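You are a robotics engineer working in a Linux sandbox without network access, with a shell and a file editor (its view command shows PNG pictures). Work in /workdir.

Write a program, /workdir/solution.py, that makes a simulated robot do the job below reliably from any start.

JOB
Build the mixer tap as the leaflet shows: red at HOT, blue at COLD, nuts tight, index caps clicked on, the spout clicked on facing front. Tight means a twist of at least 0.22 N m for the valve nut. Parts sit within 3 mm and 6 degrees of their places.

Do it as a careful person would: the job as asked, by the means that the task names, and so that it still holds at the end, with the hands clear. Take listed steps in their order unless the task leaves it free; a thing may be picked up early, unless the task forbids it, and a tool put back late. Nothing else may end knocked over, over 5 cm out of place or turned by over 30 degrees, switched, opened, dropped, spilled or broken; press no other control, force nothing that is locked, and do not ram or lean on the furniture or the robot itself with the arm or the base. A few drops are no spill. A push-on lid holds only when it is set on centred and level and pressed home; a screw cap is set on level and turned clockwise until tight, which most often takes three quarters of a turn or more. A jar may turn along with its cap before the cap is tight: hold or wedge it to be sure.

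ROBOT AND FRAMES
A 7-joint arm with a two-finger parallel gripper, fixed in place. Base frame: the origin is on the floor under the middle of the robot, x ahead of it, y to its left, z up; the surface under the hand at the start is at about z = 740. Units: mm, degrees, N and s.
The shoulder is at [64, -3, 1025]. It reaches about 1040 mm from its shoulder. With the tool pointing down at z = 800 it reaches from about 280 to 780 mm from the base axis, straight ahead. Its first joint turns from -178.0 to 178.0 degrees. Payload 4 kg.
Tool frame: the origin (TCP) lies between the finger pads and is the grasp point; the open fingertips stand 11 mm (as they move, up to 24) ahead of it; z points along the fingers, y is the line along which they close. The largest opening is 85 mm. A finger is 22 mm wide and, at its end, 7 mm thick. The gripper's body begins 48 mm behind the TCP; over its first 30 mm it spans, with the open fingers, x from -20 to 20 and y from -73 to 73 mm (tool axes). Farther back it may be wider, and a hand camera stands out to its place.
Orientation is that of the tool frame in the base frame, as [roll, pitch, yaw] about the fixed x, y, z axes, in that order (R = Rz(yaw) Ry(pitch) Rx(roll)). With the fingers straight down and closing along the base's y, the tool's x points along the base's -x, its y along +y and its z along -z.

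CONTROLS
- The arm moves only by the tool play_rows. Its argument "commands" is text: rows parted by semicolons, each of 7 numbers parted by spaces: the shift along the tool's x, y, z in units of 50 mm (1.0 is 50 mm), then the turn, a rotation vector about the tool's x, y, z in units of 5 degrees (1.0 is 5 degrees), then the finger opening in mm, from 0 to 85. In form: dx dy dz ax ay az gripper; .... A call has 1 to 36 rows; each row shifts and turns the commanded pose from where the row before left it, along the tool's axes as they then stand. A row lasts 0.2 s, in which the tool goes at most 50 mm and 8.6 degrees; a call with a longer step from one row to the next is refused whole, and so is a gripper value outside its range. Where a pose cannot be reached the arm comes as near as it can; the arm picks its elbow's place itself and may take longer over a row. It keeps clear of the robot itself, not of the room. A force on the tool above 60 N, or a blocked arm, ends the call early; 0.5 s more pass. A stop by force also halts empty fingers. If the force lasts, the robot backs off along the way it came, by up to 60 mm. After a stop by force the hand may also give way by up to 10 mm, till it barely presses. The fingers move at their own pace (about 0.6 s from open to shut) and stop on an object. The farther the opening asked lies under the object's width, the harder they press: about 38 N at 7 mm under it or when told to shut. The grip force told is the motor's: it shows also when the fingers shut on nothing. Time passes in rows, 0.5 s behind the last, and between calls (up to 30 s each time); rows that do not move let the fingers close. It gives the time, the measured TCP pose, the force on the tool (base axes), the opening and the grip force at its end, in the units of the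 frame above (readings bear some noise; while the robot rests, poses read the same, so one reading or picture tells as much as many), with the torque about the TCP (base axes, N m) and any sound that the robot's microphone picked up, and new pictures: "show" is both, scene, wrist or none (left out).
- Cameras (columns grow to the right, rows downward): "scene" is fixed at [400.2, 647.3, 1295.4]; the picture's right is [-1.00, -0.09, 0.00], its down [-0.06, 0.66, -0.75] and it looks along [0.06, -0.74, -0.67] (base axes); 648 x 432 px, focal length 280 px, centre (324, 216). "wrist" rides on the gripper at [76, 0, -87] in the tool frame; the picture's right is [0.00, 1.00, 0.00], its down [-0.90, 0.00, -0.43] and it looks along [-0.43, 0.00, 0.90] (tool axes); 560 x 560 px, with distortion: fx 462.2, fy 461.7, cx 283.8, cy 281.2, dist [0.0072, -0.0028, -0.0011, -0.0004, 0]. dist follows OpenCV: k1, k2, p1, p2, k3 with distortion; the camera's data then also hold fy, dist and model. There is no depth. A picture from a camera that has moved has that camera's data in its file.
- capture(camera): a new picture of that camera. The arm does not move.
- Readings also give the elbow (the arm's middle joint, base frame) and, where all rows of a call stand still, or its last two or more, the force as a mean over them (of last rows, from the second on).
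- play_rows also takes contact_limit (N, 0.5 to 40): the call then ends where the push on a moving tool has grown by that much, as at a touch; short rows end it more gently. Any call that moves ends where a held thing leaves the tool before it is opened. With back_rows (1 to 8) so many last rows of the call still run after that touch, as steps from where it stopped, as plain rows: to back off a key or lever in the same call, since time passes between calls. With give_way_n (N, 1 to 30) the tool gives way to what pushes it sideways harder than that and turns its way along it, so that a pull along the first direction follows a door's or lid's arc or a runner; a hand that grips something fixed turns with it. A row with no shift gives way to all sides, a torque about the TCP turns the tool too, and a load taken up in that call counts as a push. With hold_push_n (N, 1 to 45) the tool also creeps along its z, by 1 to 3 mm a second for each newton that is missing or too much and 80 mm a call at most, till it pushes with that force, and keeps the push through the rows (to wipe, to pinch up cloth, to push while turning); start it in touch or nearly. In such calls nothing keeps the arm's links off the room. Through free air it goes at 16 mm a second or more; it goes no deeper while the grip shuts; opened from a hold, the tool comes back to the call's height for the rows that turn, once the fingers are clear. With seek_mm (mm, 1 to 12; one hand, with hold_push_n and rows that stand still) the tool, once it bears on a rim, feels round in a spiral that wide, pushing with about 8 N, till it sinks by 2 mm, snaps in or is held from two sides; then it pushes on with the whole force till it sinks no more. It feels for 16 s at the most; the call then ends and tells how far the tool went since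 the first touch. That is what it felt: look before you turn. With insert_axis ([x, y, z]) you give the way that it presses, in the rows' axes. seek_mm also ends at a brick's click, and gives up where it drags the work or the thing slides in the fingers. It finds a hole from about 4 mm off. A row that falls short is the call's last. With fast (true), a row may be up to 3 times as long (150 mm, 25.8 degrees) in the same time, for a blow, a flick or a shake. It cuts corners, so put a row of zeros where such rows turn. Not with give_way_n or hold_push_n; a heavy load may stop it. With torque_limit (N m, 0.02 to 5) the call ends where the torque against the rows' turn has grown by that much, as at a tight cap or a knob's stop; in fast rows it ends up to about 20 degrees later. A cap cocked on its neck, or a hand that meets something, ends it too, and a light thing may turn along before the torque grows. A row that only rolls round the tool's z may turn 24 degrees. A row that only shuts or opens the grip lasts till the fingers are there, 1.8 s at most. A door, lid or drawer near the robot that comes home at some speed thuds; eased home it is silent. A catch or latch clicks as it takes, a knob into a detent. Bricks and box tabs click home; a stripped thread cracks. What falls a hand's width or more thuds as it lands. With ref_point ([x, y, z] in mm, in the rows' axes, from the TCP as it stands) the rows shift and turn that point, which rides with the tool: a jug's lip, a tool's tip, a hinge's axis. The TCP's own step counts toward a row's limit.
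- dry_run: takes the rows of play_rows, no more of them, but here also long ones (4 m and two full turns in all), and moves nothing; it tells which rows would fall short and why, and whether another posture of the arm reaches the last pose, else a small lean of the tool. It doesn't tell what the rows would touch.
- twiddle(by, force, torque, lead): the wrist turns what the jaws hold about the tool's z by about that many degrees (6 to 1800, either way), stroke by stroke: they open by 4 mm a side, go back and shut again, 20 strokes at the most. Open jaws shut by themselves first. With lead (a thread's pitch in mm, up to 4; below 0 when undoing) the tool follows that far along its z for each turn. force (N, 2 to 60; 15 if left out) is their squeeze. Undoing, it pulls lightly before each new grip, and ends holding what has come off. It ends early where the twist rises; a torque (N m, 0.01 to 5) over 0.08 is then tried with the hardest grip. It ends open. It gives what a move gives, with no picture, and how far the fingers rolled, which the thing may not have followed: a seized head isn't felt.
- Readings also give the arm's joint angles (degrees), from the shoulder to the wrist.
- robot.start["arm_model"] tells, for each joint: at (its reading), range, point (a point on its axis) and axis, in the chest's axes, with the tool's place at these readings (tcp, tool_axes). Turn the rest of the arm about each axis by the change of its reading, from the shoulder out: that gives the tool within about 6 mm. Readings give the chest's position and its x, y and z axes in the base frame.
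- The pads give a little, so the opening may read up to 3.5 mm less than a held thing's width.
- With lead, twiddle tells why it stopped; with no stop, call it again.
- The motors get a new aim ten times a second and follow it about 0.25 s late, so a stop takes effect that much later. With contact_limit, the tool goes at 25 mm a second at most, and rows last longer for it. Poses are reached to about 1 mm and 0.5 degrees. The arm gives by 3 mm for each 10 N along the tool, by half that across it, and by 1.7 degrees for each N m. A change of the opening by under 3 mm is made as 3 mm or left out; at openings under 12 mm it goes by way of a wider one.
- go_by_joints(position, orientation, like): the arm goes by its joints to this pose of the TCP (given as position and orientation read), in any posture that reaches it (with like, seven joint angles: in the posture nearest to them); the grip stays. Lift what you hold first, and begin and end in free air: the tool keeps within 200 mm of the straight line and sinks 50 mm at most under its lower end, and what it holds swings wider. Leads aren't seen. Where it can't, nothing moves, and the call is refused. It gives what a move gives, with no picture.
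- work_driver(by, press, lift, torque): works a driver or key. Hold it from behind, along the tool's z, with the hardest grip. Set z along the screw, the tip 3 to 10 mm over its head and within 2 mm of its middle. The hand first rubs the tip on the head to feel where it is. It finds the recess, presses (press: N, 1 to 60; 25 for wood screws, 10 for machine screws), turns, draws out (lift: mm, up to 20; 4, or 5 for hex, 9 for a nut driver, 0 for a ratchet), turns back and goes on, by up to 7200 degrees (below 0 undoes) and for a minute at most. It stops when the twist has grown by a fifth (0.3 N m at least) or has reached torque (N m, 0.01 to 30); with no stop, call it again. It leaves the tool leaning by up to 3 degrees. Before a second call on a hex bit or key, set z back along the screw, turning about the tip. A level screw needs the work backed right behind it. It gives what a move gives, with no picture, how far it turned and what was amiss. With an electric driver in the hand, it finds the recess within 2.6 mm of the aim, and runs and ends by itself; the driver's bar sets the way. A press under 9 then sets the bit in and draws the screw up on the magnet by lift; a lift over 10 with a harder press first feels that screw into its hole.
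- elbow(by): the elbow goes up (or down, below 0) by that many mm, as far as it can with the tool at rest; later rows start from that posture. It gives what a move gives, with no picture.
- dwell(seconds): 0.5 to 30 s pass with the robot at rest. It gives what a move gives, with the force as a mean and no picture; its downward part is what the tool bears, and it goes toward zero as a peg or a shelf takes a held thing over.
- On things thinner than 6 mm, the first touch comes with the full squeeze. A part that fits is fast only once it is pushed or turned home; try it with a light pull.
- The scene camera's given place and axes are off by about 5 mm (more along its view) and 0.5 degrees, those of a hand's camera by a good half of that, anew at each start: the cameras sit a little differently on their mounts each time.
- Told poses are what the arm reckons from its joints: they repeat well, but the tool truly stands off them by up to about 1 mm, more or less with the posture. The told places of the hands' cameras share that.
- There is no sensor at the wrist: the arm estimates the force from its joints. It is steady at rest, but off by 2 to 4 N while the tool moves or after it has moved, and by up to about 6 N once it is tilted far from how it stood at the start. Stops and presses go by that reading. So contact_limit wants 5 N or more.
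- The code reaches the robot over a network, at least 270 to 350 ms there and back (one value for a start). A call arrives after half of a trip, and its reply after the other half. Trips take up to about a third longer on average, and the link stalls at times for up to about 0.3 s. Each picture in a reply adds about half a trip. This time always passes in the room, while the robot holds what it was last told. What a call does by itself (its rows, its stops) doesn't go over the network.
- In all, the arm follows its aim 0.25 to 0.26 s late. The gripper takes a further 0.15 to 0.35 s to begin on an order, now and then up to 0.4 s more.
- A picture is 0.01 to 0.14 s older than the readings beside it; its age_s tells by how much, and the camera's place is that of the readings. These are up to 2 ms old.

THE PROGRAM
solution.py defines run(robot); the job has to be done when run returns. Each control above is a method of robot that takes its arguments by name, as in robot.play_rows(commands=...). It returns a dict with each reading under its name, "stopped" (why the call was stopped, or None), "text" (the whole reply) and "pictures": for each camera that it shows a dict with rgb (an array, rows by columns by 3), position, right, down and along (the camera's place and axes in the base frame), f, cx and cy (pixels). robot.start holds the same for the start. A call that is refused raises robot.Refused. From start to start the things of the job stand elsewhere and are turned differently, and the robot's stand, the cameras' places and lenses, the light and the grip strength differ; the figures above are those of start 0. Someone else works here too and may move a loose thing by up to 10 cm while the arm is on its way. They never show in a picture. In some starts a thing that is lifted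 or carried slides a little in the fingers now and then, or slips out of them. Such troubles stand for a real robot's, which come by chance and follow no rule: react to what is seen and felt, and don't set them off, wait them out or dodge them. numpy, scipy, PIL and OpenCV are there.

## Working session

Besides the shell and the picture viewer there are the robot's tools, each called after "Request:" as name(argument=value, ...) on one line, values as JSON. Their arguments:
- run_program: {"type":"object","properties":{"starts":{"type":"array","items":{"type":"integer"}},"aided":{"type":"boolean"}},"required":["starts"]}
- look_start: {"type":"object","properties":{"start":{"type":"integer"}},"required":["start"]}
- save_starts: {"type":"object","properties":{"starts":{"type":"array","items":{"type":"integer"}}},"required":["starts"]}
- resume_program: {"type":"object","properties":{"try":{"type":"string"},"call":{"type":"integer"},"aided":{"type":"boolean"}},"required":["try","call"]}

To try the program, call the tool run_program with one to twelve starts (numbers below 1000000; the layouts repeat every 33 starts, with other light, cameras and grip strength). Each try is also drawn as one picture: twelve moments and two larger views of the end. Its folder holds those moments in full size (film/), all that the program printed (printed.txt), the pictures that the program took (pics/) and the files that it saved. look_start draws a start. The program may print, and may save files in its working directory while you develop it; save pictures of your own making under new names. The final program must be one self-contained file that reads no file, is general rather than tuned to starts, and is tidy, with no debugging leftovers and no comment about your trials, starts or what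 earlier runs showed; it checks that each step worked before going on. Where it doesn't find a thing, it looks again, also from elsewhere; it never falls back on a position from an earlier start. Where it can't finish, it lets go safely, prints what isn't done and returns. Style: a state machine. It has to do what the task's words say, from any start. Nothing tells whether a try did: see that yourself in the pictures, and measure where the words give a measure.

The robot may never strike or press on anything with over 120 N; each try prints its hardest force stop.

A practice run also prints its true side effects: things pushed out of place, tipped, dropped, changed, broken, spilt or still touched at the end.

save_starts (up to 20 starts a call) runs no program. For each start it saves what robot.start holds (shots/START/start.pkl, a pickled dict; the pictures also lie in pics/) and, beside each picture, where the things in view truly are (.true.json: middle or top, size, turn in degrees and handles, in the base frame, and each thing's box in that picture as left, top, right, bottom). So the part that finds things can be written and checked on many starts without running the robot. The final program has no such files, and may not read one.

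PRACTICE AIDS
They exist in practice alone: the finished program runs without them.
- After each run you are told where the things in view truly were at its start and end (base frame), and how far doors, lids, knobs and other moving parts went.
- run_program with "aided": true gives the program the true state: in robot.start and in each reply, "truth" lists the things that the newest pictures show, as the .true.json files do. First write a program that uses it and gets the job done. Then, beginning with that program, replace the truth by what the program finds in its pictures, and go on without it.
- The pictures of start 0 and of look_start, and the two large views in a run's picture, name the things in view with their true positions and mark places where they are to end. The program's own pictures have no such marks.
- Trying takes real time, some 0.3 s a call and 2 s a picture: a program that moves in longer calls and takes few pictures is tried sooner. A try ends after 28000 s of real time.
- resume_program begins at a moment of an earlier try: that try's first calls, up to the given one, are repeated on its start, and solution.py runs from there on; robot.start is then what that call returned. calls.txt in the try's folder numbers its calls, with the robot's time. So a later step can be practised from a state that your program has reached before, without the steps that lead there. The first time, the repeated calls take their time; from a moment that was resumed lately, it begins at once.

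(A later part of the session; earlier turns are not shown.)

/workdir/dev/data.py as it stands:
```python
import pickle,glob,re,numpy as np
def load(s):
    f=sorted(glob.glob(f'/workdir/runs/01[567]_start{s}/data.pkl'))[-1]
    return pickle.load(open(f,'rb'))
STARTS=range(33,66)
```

```bash
cd /workdir && n=$(grep -n "^INJECT spout \[" runs/031_start129/log.txt | cut -d: -f1); tail -n +$n runs/031_start129/log.txt | grep -vE "capture|^   #.*go_b.* g 85" | cut -c1-230 | head -70
```

```text
INJECT spout [640.7, 23.3, 888.9]
SETBACK spout middle it was let go
      TRUE swan neck spout [730.0, -71.0, 759.0] yaw 143.0 tilt 91 [735.0, 783.0]
COUNT_SETBACK spout middle it was let go
WITHDRAW spout middle
   #953 play t2346  aim [639.4, 28.6, 959.0] at [639.4, 28.5, 959.1] [174.4, -40.7, 3.6] F [0.1, 1.2, -2.1] T [0.26, -0.38, 0.04] g 34.0 q3 7 
SEARCH spout middle
   #954 play t2348  aim [639.4, 28.6, 959.0] at [639.4, 28.5, 959.1] [174.4, -40.7, 3.6] F [0.2, 1.2, -2.2] T [0.26, -0.36, 0.04] g 85.3 q3 7 
   #957 play t2354  aim [584.9, 2.5, 1029.1] at [584.8, 2.9, 1028.9] [179.6, -46.4, 0.5] F [-0.3, 1.7, -1.7] T [0.26, -0.62, 0.11] g 85.3 q3 -0 
EXAMINE spout middle
   suspects [([689.9, -29.0, 767.4], 88, 0.18), ([690.0, -29.3, 769.2], 88, 0.17), ([692.7, -29.5, 753.3], 92, 0.14)]
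   #986 play t2428  aim [414.6, 237.0, 1052.5] at [415.1, 237.4, 1052.4] [-179.7, -43.3, 33.6] F [-0.5, -0.3, -0.3] T [0.43, -0.32, 0.28] g 85.3 q3 -2 
COUNT_SETBACK spout middle it lies at a tilt of 90 degrees
PICK_UP spout middle
   fallen [690.4, -28.8, 768.9] axis [0.69, 0.73, -0.0] S 0.21
   #992 play t2450  aim [657.6, -134.8, 1095.6] at [657.9, -135.1, 1095.5] [179.8, -37.3, 46.2] F [-1.8, 1.5, -1.4] T [0.19, -0.56, -0.11] g 33.3 q3 -2 
   #993 go_b t2453  aim [776.2, -131.5, 843.5] at [776.6, -131.7, 843.2] [-173.2, -15.6, 44.6] F [-0.8, 1.0, 1.1] T [0.09, -0.12, 0.08] g 33.3 q3 2 
   #994 play t2455 {'contact_limit': 14.0} aim [776.2, -131.5, 843.5] at [779.3, -120.2, 807.1] [-171.4, -14.6, 44.3] F [0.5, -0.2, 1.5] T [0.11, -0.19, 0.12] g 33.3 q3 2 
   #995 play t2458 {'contact_limit': 10.0} aim [779.0, -120.9, 807.7] at [782.1, -110.0, 770.9] [-171.4, -14.6, 44.3] F [-1.4, -0.5, 2.3] T [0.11, -0.23, 0.05] g 33.3 q3 2 
   #996 play t2460  aim [781.8, -110.4, 771.8] at [781.5, -109.7, 772.5] [-171.1, -14.7, 44.4] F [-2.4, 1.2, 1.9] T [0.24, -0.19, 0.17] g 23.1 q3 2 
   #997 play t2463  aim [781.8, -110.4, 771.8] at [782.0, -110.8, 817.0] [-173.0, -15.7, 44.7] F [-0.3, 0.4, -2.8] T [0.1, -0.32, 0.07] g 22.8 q3 2 
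SET_DOWN spout middle
   hold lean -75 [-96.1, -120.8, -3.3] [-90]
   #998 play t2468 {'contact_limit': 14.0} aim [781.8, -110.4, 816.8] at [781.8, -110.1, 885.2] [-174.7, -16.8, 45.2] F [0.3, -0.1, -3.0] T [0.2, -0.17, 0.05] g 22.8 q3 1 
   #999 play t2476  aim [781.8, -110.4, 885.0] at [598.0, -219.2, 874.8] [-178.3, -14.8, 2.0] F [2.1, 1.0, -2.7] T [0.03, 0.21, 0.23] g 22.8 q3 11 
   #1000 play t2480  aim [598.7, -219.5, 874.6] at [516.7, -267.3, 870.2] [-179.8, -14.8, -17.2] F [2.7, 0.9, -2.2] T [-0.05, 0.11, 0.2] g 22.8 q3 17 
   #1001 play t2483 {'contact_limit': 14.0} aim [517.4, -268.0, 870.0] at [516.5, -268.3, 820.8] [-179.8, -14.8, -17.2] F [1.0, 1.7, -1.8] T [-0.13, 0.09, 0.12] g 22.8 q3 13 
   #1002 play t2489 {'contact_limit': 10.0} aim [517.4, -268.0, 820.9] at [516.8, -267.1, 775.3] [-179.1, -15.3, -17.1] F [-0.7, 0.6, 0.8] T [0.24, -0.1, 0.25] g 23.1 q3 8 stopped in row 27: TOUCH
   #1003 play t2491  aim [517.4, -268.0, 775.2] at [516.7, -267.6, 775.6] [-179.3, -15.3, -17.4] F [0.9, 0.6, -0.5] T [0.24, -0.2, 0.19] g 23.1 q3 8 
WITHDRAW spout middle
   #1004 play t2492  aim [517.4, -268.0, 775.3] at [516.8, -267.7, 774.6] [-179.8, -15.1, -17.3] F [0.9, 0.3, -0.6] T [0.14, -0.01, 0.15] g 37.7 q3 9 
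   #1005 play t2494  aim [517.4, -268.0, 775.3] at [505.0, -264.0, 823.6] [-179.8, -15.1, -17.3] F [1.7, 0.7, -2.7] T [0.27, -0.17, 0.22] g 37.7 q3 12 
EXAMINE spout middle
   suspects [([549.6, -151.5, 754.2], 90, 0.0)]
   #1006 play t2496  aim [505.0, -264.1, 823.6] at [505.0, -263.9, 823.5] [-179.7, -15.1, -17.3] F [1.6, 0.8, -2.8] T [0.25, -0.17, 0.21] g 85.3 q3 12 
   #1007 play t2498 {'contact_limit': 14.0} aim [505.0, -264.1, 823.6] at [504.2, -263.6, 840.0] [-179.8, -15.1, -17.3] F [-0.1, 0.2, -3.0] T [0.23, -0.35, 0.21] g 85.3 q3 14 
      TRUE swan neck spout [529.0, -207.0, 752.0] yaw 149.0 tilt 92 [735.0, 770.0]
COUNT_SETBACK spout middle it lies at a tilt of 90 degrees
PICK_UP spout middle
   fallen [551.3, -153.3, 756.0] axis [0.95, -0.31, 0.0] S 0.25
   #1017 play t2539  aim [503.5, -314.3, 1019.2] at [503.1, -314.1, 1019.3] [179.9, -43.4, 72.9] F [-1.8, 1.5, 0.1] T [0.06, -0.34, 0.04] g 33.3 q3 -3 
   #1018 go_b t2546  aim [572.6, -162.6, 843.2] at [571.9, -162.4, 843.2] [-178.7, 14.9, -17.8] F [0.9, 1.0, 1.0] T [-0.11, -0.07, 0.18] g 33.3 q3 1 
   #1019 play t2549 {'contact_limit': 14.0} aim [572.6, -162.6, 843.2] at [563.8, -159.0, 806.9] [-178.7, 14.9, -17.7] F [0.5, 0.8, 2.5] T [-0.08, -0.18, 0.21] g 33.3 q3 1 
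   #1020 play t2552 {'contact_limit': 10.0} aim [563.8, -158.7, 806.9] at [555.2, -154.7, 770.1] [-178.7, 14.9, -17.7] F [0.6, -0.2, 3.0] T [0.02, -0.23, 0.1] g 33.3 q3 1 
   #1021 play t2554  aim [554.9, -154.9, 770.7] at [555.2, -154.7, 770.6] [-178.6, 14.9, -17.8] F [-0.2, -0.1, 2.7] T [-0.05, -0.3, 0.05] g 20.4 q3 1 
   #1022 play t2556  aim [554.9, -154.9, 770.7] at [555.3, -155.3, 815.2] [-178.4, 15.0, -17.7] F [0.4, 0.2, -3.3] T [0.3, -0.18, 0.21] g 20.4 q3 1 
CARRY spout middle
   #1023 play t2557  aim [554.9, -154.9, 815.7] at [555.3, -155.3, 815.1] [-178.4, 15.0, -17.7] F [0.3, 0.2, -3.3] T [0.3, -0.19, 0.19] g 20.4 q3 1 
      TRUE swan neck spout [530.0, -208.0, 797.0] yaw 145.0 tilt 92 [778.0, 815.0]
SETBACK spout middle the place is out of reach
COUNT_SETBACK spout middle the place is out of reach
SET_DOWN spout middle
   hold lean 75 [-87.1, 0.0, 38.5] [90]
   #1025 play t2561 {'contact_limit': 14.0} aim [554.9, -154.9, 815.7] at [555.1, -155.0, 854.8] [-178.4, 15.0, -17.7] F [1.1, 0.7, -3.8] T [0.08, -0.15, 0.2] g 20.4 q3 1 
   #1026 play t2563  aim [554.9, -154.9, 855.0] at [514.0, -153.1, 854.8] [179.8, 14.9, -18.6] F [1.7, 0.0, -1.6] T [0.1, -0.13, 0.14] g 20.4 q3 2 
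   #1027 play t2566 {'contact_limit': 14.0} aim [513.5, -152.7, 855.0] at [513.7, -153.6, 813.8] [179.8, 15.0, -18.6] F [0.7, 0.8, 0.9] T [-0.15, -0.04, 0.18] g 20.4 q3 2 
   #1028 play t2572 {'contact_limit': 10.0} aim [513.5, -152.7, 813.9] at [513.6, -153.1, 770.1] [179.8, 15.0, -18.6] F [0.7, 0.4, 0.1] T [0.08, -0.17, 0.18] g 20.4 q3 2 stopped in row 26: TOUCH
   #1029 play t2573  aim [513.5, -152.7, 770.1] at [513.6, -153.0, 770.2] [179.8, 15.0, -18.6] F [0.7, 0.5, 0.1] T [0.04, -0.16, 0.16] g 20.4 q3 2 
WITHDRAW spout middle
   #1030 play t2575  aim [513.5, -152.7, 770.1] at [514.0, -153.3, 769.6] [179.8, 14.9, -18.6] F [0.2, 0.5, 2.5] T [-0.05, -0.24, 0.16] g 34.3 q3 2 
   #1031 play t2577  aim [513.5, -152.7, 770.1] at [526.2, -157.2, 818.0] [179.8, 14.9, -18.6] F [0.2, -0.2, -0.9] T [0.03, -0.13, 0.0] g 34.3 q3 2 
EXAMINE spout middle
   suspects [([509.6, -151.4, 754.2], 90, 0.0)]
   #1032 play t2579  aim [525.8, -156.8, 818.4] at [526.0, -157.2, 817.8] [179.8, 15.0, -18.6] F [0.2, -0.2, -0.9] T [0.05, -0.16, 0.01] g 84.7 q3 2 
   #1033 play t2581 {'contact_limit': 14.0} aim [525.8, -156.8, 818.4] at [526.1, -157.1, 839.8] [179.8, 14.9, -18.6] F [-0.3, 0.4, -0.5] T [-0.05, -0.19, -0.11] g 84.7 q3 2 
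   #1034 go_b t2589  aim [513.3, -197.0, 1044.3] at [513.6, -197.3, 1044.7] [-179.9, -22.3, -168.7] F [1.0, -0.2, 0.4] T [0.2, -0.16, 0.01] g 84.7 q3 1 
      TRUE swan neck spout [488.0, -206.0, 752.0] yaw 150.0 tilt 92 [735.0, 770.0]
   #1036 go_b t2592  aim [548.2, -49.5, 997.4] at [548.4, -48.8, 997.0] [179.9, -52.6, -108.5] F [2.1, -0.6, -0.2] T [0.07, -0.19, 0.28] g 84.7 q3 -2 
   #1038 go_b t2602  aim [411.5, -171.3, 1030.2] at [411.7, -171.4, 1030.9] [-179.8, -37.2, -18.9] F [1.7, 2.2, -2.4] T [0.2, -0.05, 0.05] g 84.7 q3 1 
   #1040 go_b t2608  aim [450.8, -338.7, 1005.3] at [451.3, -338.8, 1005.2] [-179.9, -49.3, 71.6] F [-1.9, 2.3, 0.7] T [-0.01, -0.32, -0.32] g 84.7 q3 -3 
```

```bash
cd /workdir && grep -n -B3 -A12 "^GRASP spout collar" runs/030_start124/log.txt | cut -c1-210 | grep -v "go_b" | head -80; grep -n "TRUE spout collar" runs/030_start124/log.txt
```

```text
1035-   #782 play t1960 {'contact_limit': 14.0} aim [874.8, -119.1, 975.0] at [874.5, -118.9, 841.0] [-180.0, -25.3, 6.5] F [0.9, -0.7, 0.2] T [0.19, 0.12, 0.01] g 58.5 q3 -1 
1036-      TRUE bearing ring [650.0, 20.0, 812.0] yaw -26.0 tilt 0 [808.0, 817.0]
1037-   #783 capture 160
1038:GRASP spout collar middle part [909.7, -94.4, 740.0] yaw 0 lean 25 head 7
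1039-   #784 play t1963 {'contact_limit': 14.0} aim [874.8, -119.1, 841.4] at [886.7, -117.3, 813.6] [-179.9, -25.2, 6.5] F [1.3, -1.3, -0.5] T [0.39, 0.25, 0.05] g 58.5 q3 -1 
1040-   #785 play t1966 {'contact_limit': 14.0} aim [887.0, -117.1, 814.2] at [906.0, -115.6, 775.3] [-179.8, -25.3, 6.5] F [0.8, -1.0, 2.3] T [0.25, 0.14, -0.06] g 58.5 q3 -0 
1041-   #786 play t1968 {'contact_limit': 14.0} aim [905.9, -114.9, 773.4] at [907.1, -95.1, 772.2] [-179.9, -25.5, 6.4] F [1.9, -1.3, 5.2] T [0.33, 0.03, -0.1] g 59.9 q3 0 
1042-   #787 play t1970  aim [905.9, -94.9, 767.4] at [907.8, -97.3, 776.8] [179.6, -25.4, 6.6] F [-1.3, -2.6, 8.6] T [0.29, 0.15, -0.18] g 10.9 q3 0 
1043-SETBACK spout collar middle the fingers closed to 11 mm, not on it
1044-COUNT_SETBACK spout collar middle the fingers closed to 11 mm, not on it
1045-WITHDRAW spout collar middle
1046-   #788 play t1972  aim [905.9, -94.9, 767.4] at [907.7, -97.2, 776.7] [179.7, -25.4, 6.6] F [0.9, -1.1, 0.3] T [0.28, 0.12, -0.11] g 24.9 q3 0 
1047-   #789 play t1974  aim [905.9, -94.9, 767.4] at [885.1, -97.9, 813.0] [180.0, -25.0, 6.4] F [0.7, 0.2, -0.9] T [0.12, 0.14, -0.14] g 24.9 q3 -0 
1048-SEARCH spout collar middle
1049-   #790 play t1976  aim [884.9, -97.3, 812.8] at [885.0, -97.9, 812.6] [180.0, -25.0, 6.4] F [0.9, 0.1, -1.0] T [0.13, 0.16, -0.12] g 85.1 q3 -0 
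1050-   #791 play t1979 {'contact_limit': 14.0} aim [884.9, -97.3, 812.8] at [884.7, -97.7, 870.0] [180.0, -25.0, 6.4] F [0.2, 0.9, -0.1] T [-0.02, -0.04, -0.25] g 85.1 q3 -0 
--
1091-   #827 play t2056 {'contact_limit': 14.0} aim [872.3, -110.7, 855.0] at [872.3, -110.7, 840.9] [-179.9, -24.9, 14.0] F [1.8, -0.5, -0.3] T [0.29, 0.32, 0.1] g 58.5 q3 -0 
1092-   #828 capture 177
1093:GRASP spout collar middle part [906.8, -82.2, 740.0] yaw 0 lean 25 head 14
1094-   #829 play t2059 {'contact_limit': 14.0} aim [872.3, -110.7, 841.4] at [884.8, -107.8, 813.5] [-179.9, -24.9, 14.0] F [1.5, -0.3, 1.3] T [0.29, 0.28, 0.02] g 58.5 q3 -0 
1095-   #830 play t2061 {'contact_limit': 14.0} aim [884.7, -107.7, 814.2] at [902.8, -103.0, 775.5] [-179.8, -25.0, 14.0] F [0.0, -0.4, 3.0] T [0.25, 0.11, -0.01] g 58.5 q3 0 
1096-   #831 play t2063 {'contact_limit': 14.0} aim [903.1, -103.1, 773.4] at [903.9, -83.2, 772.0] [-179.8, -25.2, 14.0] F [0.7, -0.6, 4.4] T [0.34, 0.35, 0.03] g 59.9 q3 0 
1097-   #832 play t2066  aim [903.1, -83.1, 767.4] at [904.0, -83.5, 772.2] [179.8, -25.2, 13.9] F [1.6, -1.5, 0.8] T [0.52, 0.21, 0.05] g 0.0 q3 1 stopped in row 1: the held thing left the tool; the commanded 
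1098-SETBACK spout collar middle it slipped out of the fingers
1099-      TRUE spout collar [908.0, -51.0, 747.0] yaw -46.0 tilt 0 [740.0, 754.0]
1100-   #833 capture 178
1101-   #834 capture 179
1102-COUNT_SETBACK spout collar middle it slipped out of the fingers
1103-WITHDRAW spout collar middle
1104-   #835 play t2068  aim [904.0, -83.5, 772.2] at [904.0, -83.8, 772.9] [179.8, -25.2, 13.9] F [1.8, -2.0, 0.7] T [0.5, 0.26, -0.12] g 14.0 q3 1 
1105-   #836 play t2071  aim [904.0, -83.5, 772.2] at [883.4, -88.5, 817.2] [179.8, -25.2, 13.9] F [1.6, 0.0, 0.0] T [0.06, 0.27, -0.13] g 14.0 q3 -0 
--
1178-   #903 play t2201 {'contact_limit': 14.0} aim [885.2, -14.7, 870.0] at [885.4, -14.7, 839.0] [-178.1, -28.5, -29.7] F [1.1, -1.0, 0.3] T [0.26, 0.02, -0.42] g 58.0 q3 1 
1179-   #904 capture 210
1180:GRASP spout collar middle part [906.8, -45.9, 740.0] yaw 0 lean 25 head -29
1181-   #905 play t2204 {'contact_limit': 14.0} aim [885.2, -14.7, 839.3] at [898.2, -20.1, 812.5] [-178.1, -28.5, -29.7] F [1.2, -1.3, -0.3] T [0.25, 0.12, -0.28] g 58.0 q3 1 
1182-   #906 play t2206 {'contact_limit': 14.0} aim [898.2, -20.6, 812.9] at [918.1, -29.6, 776.9] [-178.2, -28.6, -29.7] F [-0.3, 0.6, 3.2] T [0.19, 0.3, -0.57] g 58.5 q3 1 
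1183-   #907 play t2208 {'contact_limit': 14.0} aim [917.6, -29.9, 773.4] at [905.5, -44.1, 774.9] [-179.9, -25.6, -29.0] F [3.3, -1.7, 6.9] T [0.33, 0.34, -0.28] g 58.8 q3 0 
1184-   #908 play t2210  aim [903.5, -44.1, 767.4] at [905.9, -43.1, 775.8] [-179.7, -25.5, -28.9] F [2.6, -0.4, 7.1] T [0.34, 0.31, -0.32] g 10.4 q3 0 
1185-SETBACK spout collar middle the fingers closed to 10 mm, not on it
1186-COUNT_SETBACK spout collar middle the fingers closed to 10 mm, not on it
1187-WITHDRAW spout collar middle
1188-   #909 play t2212  aim [903.5, -44.1, 767.4] at [905.9, -43.2, 775.5] [-179.8, -25.6, -28.9] F [2.5, -0.9, -0.9] T [0.25, 0.29, -0.42] g 24.4 q3 0 
1189-   #910 play t2214  aim [903.5, -44.1, 767.4] at [885.0, -33.1, 813.0] [-179.8, -25.1, -28.9] F [1.4, -0.2, -0.2] T [0.12, 0.17, -0.27] g 24.4 q3 0 
1190-SEARCH spout collar middle
1191-   #911 play t2217  aim [885.0, -33.8, 812.8] at [885.2, -34.1, 812.8] [179.9, -25.2, -29.2] F [0.7, -0.3, -0.5] T [0.17, -0.01, -0.36] g 85.1 q3 1 
1192-   #912 play t2219 {'contact_limit': 14.0} aim [885.0, -33.8, 812.8] at [885.1, -33.2, 855.7] [179.9, -25.2, -29.2] F [1.0, -0.8, -0.8] T [0.3, -0.06, -0.29] g 85.1 q3 0 
--
1234-   #949 play t2302 {'contact_limit': 14.0} aim [883.4, -20.5, 900.0] at [883.0, -20.7, 832.8] [-176.3, -37.5, -51.5] F [-0.1, -1.5, 0.8] T [0.17, -0.12, -0.36] g 58.0 q3 3 
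1235-   #950 capture 227
1236:GRASP spout collar middle part [901.0, -58.7, 740.0] yaw 0 lean 35 head -49
1237-   #951 play t2305 {'contact_limit': 14.0} aim [883.4, -20.5, 832.4] at [896.3, -33.2, 809.6] [-176.3, -37.5, -51.5] F [0.3, -2.3, -0.1] T [0.38, 0.02, -0.33] g 58.0 q3 3 
1238-   #952 play t2308 {'contact_limit': 14.0} aim [896.7, -33.1, 808.7] at [916.0, -52.9, 777.5] [-176.3, -37.7, -51.6] F [-0.3, 0.1, 4.4] T [0.14, 0.1, -0.41] g 58.5 q3 2 
1239-   #953 play t2310 {'contact_limit': 14.0} aim [916.0, -52.9, 773.2] at [897.7, -54.0, 775.4] [179.9, -35.4, -49.3] F [2.5, 0.3, 6.3] T [0.05, 0.13, -0.52] g 58.5 q3 2 
1240-   #954 play t2312  aim [896.0, -52.9, 767.2] at [899.1, -53.6, 779.3] [-179.1, -35.6, -49.9] F [0.2, -0.3, 10.8] T [0.29, 0.15, -0.54] g 0.0 q3 2 
1241-SETBACK spout collar middle the fingers closed to 0 mm, not on it
1242-COUNT_SETBACK spout collar middle the fingers closed to 0 mm, not on it
1243-WITHDRAW spout collar middle
1244-   #955 play t2314  aim [896.0, -52.9, 767.2] at [899.4, -53.8, 780.0] [-179.1, -35.7, -49.9] F [1.9, -1.1, 0.8] T [0.28, 0.16, -0.51] g 14.0 q3 2 
1245-   #956 play t2316  aim [896.0, -52.9, 767.2] at [877.5, -31.2, 808.4] [180.0, -34.9, -49.3] F [1.0, -1.8, -0.6] T [0.29, 0.05, -0.46] g 14.0 q3 2 
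1246-SEARCH spout collar middle
1247-   #957 play t2318  aim [877.4, -31.1, 808.2] at [877.5, -31.2, 808.1] [179.9, -34.9, -49.3] F [1.1, -1.7, -0.4] T [0.29, 0.07, -0.46] g 85.1 q3 2 
1248-   #958 play t2324 {'contact_limit': 14.0} aim [877.4, -31.1, 808.2] at [877.3, -31.4, 915.4] [180.0, -34.9, -49.4] F [0.0, -2.9, 0.8] T [0.63, 0.0, -0.36] g 85.1 q3 1 
--
1347-   #1036 play t2524  aim [783.4, 66.7, 895.6] at [783.6, 66.9, 895.5] [-179.7, -25.5, 47.0] F [0.8, 1.8, -0.4] T [-0.14, 0.21, -0.11] g 58.0 q3 -2 
1349-   #1038 capture 248
1350:GRASP spout collar middle part [806.4, 88.7, 740.0] yaw 0 lean 5 head 33
1351-   #1039 play t2530 {'contact_limit': 14.0} aim [801.3, 86.3, 840.4] at [803.0, 86.5, 809.8] [179.8, -5.0, 32.8] F [1.3, -0.5, 0.6] T [0.11, 0.25, -0.05] g 58.0 q3 1 
1352-   #1040 play t2532 {'contact_limit': 14.0} aim [802.9, 86.4, 810.5] at [806.7, 88.4, 765.5] [179.8, -5.0, 32.8] F [2.2, -0.7, 0.3] T [0.18, 0.49, -0.11] g 58.0 q3 1 
1353-   #1041 play t2535  aim [806.2, 88.5, 765.7] at [806.7, 88.4, 765.7] [179.8, -5.0, 32.8] F [2.5, -0.7, 0.2] T [0.17, 0.47, -0.1] g 43.7 q3 1 
1354-   #1042 play t2536  aim [806.2, 88.5, 765.7] at [806.7, 88.4, 765.7] [179.8, -5.0, 32.8] F [2.2, -0.6, 0.1] T [0.16, 0.42, -0.08] g 43.7 q3 1 
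1355-   #1043 play t2538  aim [806.2, 88.5, 765.7] at [806.4, 88.5, 810.4] [178.9, -6.7, 32.9] F [0.8, -0.9, -0.9] T [0.26, 0.16, -0.21] g 43.7 q3 1 
1356-CARRY spout collar middle
1357-   #1044 play t2539  aim [806.2, 88.5, 810.7] at [806.3, 88.5, 810.4] [178.9, -6.7, 32.9] F [0.8, -0.9, -1.0] T [0.26, 0.17, -0.18] g 43.7 q3 1 
1358-      TRUE spout collar [808.0, 89.0, 792.0] yaw -33.0 tilt 2 [784.0, 800.0]
1359-   #1045 capture 249
1360-   INHAND carry spout collar [1.0, -0.0, 0.3] tilt 2 gap 43.7
1361-   #1046 play t2545 {'contact_limit': 14.0} aim [806.2, 88.5, 810.7] at [806.5, 89.1, 914.4] [177.3, -10.4, 33.2] F [1.0, -1.2, -1.3] T [0.2, 0.1, -0.1] g 43.7 q3 0 
1052:      TRUE spout collar [907.0, -81.0, 747.0] yaw -51.0 tilt 0 [740.0, 754.0]
1099:      TRUE spout collar [908.0, -51.0, 747.0] yaw -46.0 tilt 0 [740.0, 754.0]
1110:      TRUE spout collar [907.0, -45.0, 747.0] yaw -45.0 tilt 0 [740.0, 754.0]
1194:      TRUE spout collar [901.0, -58.0, 747.0] yaw -41.0 tilt 0 [740.0, 754.0]
1250:      TRUE spout collar [885.0, -47.0, 747.0] yaw -34.0 tilt 0 [740.0, 754.0]
1309:      TRUE spout collar [845.0, 21.0, 747.0] yaw -33.0 tilt 0 [740.0, 754.0]
1338:      TRUE spout collar [807.0, 90.0, 747.0] yaw -33.0 tilt 0 [740.0, 754.0]
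1358:      TRUE spout collar [808.0, 89.0, 792.0] yaw -33.0 tilt 2 [784.0, 800.0]
1366:      TRUE spout collar [651.0, 20.0, 873.0] yaw -12.0 tilt 0 [866.0, 880.0]
1385:      TRUE spout collar [650.0, 19.0, 815.0] yaw -12.0 tilt 0 [808.0, 822.0]
```

```bash
cd /workdir && grep -c REFUSED runs/03[01]*/log.txt; grep -c "out of reach, a" runs/031*/log.txt; grep -h -B2 -A2 REFUSED runs/031_start120/log.txt | cut -c1-190 | head -40; cat dev/t_hard.py
```

```text
runs/030_start120/log.txt:14
runs/030_start121/log.txt:3
runs/030_start122/log.txt:0
runs/030_start123/log.txt:4
runs/030_start124/log.txt:2
runs/030_start125/log.txt:1
runs/031_start120/log.txt:8
runs/031_start122/log.txt:3
runs/031_start126/log.txt:0
runs/031_start127/log.txt:3
runs/031_start128/log.txt:0
runs/031_start129/log.txt:2
runs/031_start120/log.txt:0
runs/031_start122/log.txt:0
runs/031_start126/log.txt:0
runs/031_start127/log.txt:0
runs/031_start128/log.txt:0
runs/031_start129/log.txt:0
   #33 go_b t54  aim [552.8, -129.7, 1036.8] at [553.1, -130.8, 1035.8] [-179.8, -49.2, -15.0] F [3.0, -1.8, 2.1] T [0.21, 0.79, 0.43] g 85.3 q3 -3 
   #34 capture 14
REFUSED go_by_joints it found no way there; nothing moved
   #35 play t57  aim [552.8, -129.7, 1036.8] at [422.8, -131.7, 1058.9] [179.8, -40.5, -19.7] F [2.1, -0.3, 0.5] T [0.01, 0.46, 0.24] g 85.3 q3 2 
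   #36 capture 15
--
   #374 go_b t819  aim [552.8, -129.7, 1036.8] at [552.5, -129.8, 1036.4] [-179.8, -49.4, -15.0] F [2.0, 0.8, 2.9] T [0.21, 0.62, 0.34] g 85.3 q3 -2 
   #375 capture 62
REFUSED go_by_joints it found no way there; nothing moved
   #376 play t822  aim [552.8, -129.7, 1036.8] at [423.1, -131.0, 1059.0] [179.7, -40.7, -19.5] F [2.5, -0.8, 1.8] T [0.24, 0.56, 0.36] g 85.3 q3 3 
   #377 capture 63
--
   #507 go_b t1110  aim [552.8, -129.7, 1036.8] at [553.5, -128.9, 1035.7] [180.0, -49.3, -14.6] F [3.8, -0.2, 1.3] T [0.09, 0.6, 0.31] g 85.3 q3 -2 
   #508 capture 94
REFUSED go_by_joints it found no way there; nothing moved
   #509 play t1114  aim [552.8, -129.7, 1036.8] at [423.6, -131.5, 1058.8] [-179.9, -40.4, -19.9] F [2.6, -0.9, 0.9] T [0.17, 0.47, 0.26] g 85.3 q3 2 
   #510 capture 95
--
   #585 go_b t1295  aim [552.8, -129.7, 1036.8] at [552.9, -129.8, 1037.3] [-180.0, -49.3, -14.8] F [2.0, -0.9, 2.7] T [0.26, 0.56, 0.43] g 85.3 q3 -2 
   #586 capture 118
REFUSED go_by_joints it found no way there; nothing moved
   #587 play t1299  aim [552.8, -129.7, 1036.8] at [422.7, -131.4, 1059.6] [-179.8, -40.6, -20.0] F [2.9, -1.1, 1.9] T [0.22, 0.63, 0.35] g 85.3 q3 1 
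   #588 capture 119
--
   #638 go_b t1417  aim [552.8, -129.7, 1036.8] at [552.8, -129.8, 1036.1] [-180.0, -49.1, -14.7] F [3.4, -0.2, 1.9] T [0.16, 0.87, 0.32] g 85.3 q3 -4 
   #639 capture 137
REFUSED go_by_joints it found no way there; nothing moved
   #640 play t1421  aim [552.8, -129.7, 1036.8] at [422.8, -131.5, 1059.5] [-179.7, -40.5, -20.1] F [1.9, -1.5, 1.9] T [0.33, 0.54, 0.44] g 85.3 q3 3 
   #641 capture 138
--
   #724 go_b t1608  aim [552.8, -129.7, 1036.8] at [553.1, -129.7, 1037.4] [-179.8, -49.5, -14.7] F [1.9, -0.8, 2.6] T [0.23, 0.82, 0.44] g 84.8 q3 -5 
   #725 capture 171
REFUSED go_by_joints it found no way there; nothing moved
   #726 play t1612  aim [552.8, -129.7, 1036.8] at [422.6, -130.6, 1059.4] [179.8, -40.7, -19.7] F [2.4, -1.5, 1.9] T [0.39, 0.56, 0.51] g 84.8 q3 0 
   #727 capture 172
--
   #779 capture 184
   #780 play t1776 {'contact_limit': 14.0} aim [724.8, -55.8, 867.0] at [724.9, -55.7, 914.8] [179.9, -40.1, 0.2] F [2.0, -1.3, -1.0] T [0.19, 0.47, 0.55] g 19.5 q3 -23 
REFUSED go_by_joints it found no way there; nothing moved
   #781 play t1780  aim [724.8, -55.8, 915.0] at [700.9, -30.5, 915.7] [179.3, -41.6, 0.7] F [2.6, -0.9, -0.8] T [0.05, 0.66, 0.58] g 19.5 q3 -6 
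import sys,time,glob; sys.path.insert(0,'dev')
exec(''.join(open(f).read() for f in sorted(glob.glob('src/[1-5]*.py'))))
from data import *
def world(s):
    d=load(s); st=pickle.load(open(f'shots/{s-33}/start.pkl','rb')); arm=Kinematics(st)
    w=World(); w.tap=Thing(d['B'],d['yaw']); w.stand=Thing(w.tap.point([125,-125,12]),d["yaw"],SPOUT)
    L=[t for t in d['T'] if t['name']=='leaflet'][0]; w.leaflet=Thing(Thing(at_height(L['centre'],BENCH),L['yaw']+90).point([-96,0,0]),L['yaw']+90)
    K={k.name:k for k in SMALL_KINDS}
    w.loose=strongest([Thing(at_height(t['centre'],BENCH),t['yaw'],K[t['name']],1) for t in d['T'] if t['name'] in K])+[w.stand]
    return d,arm,w
if __name__=='__main__':
  for s in (44,57,41):
    d,arm,w=world(s)
    print(s,'tap',w.tap.place.round(),w.tap.yaw,'stand',w.stand.place.round(),'leaflet',w.leaflet.place.round(),round(w.leaflet.yaw))
    for p in w.loose: print('   ',p.kind.name,p.place.round(),round(p.yaw))
```

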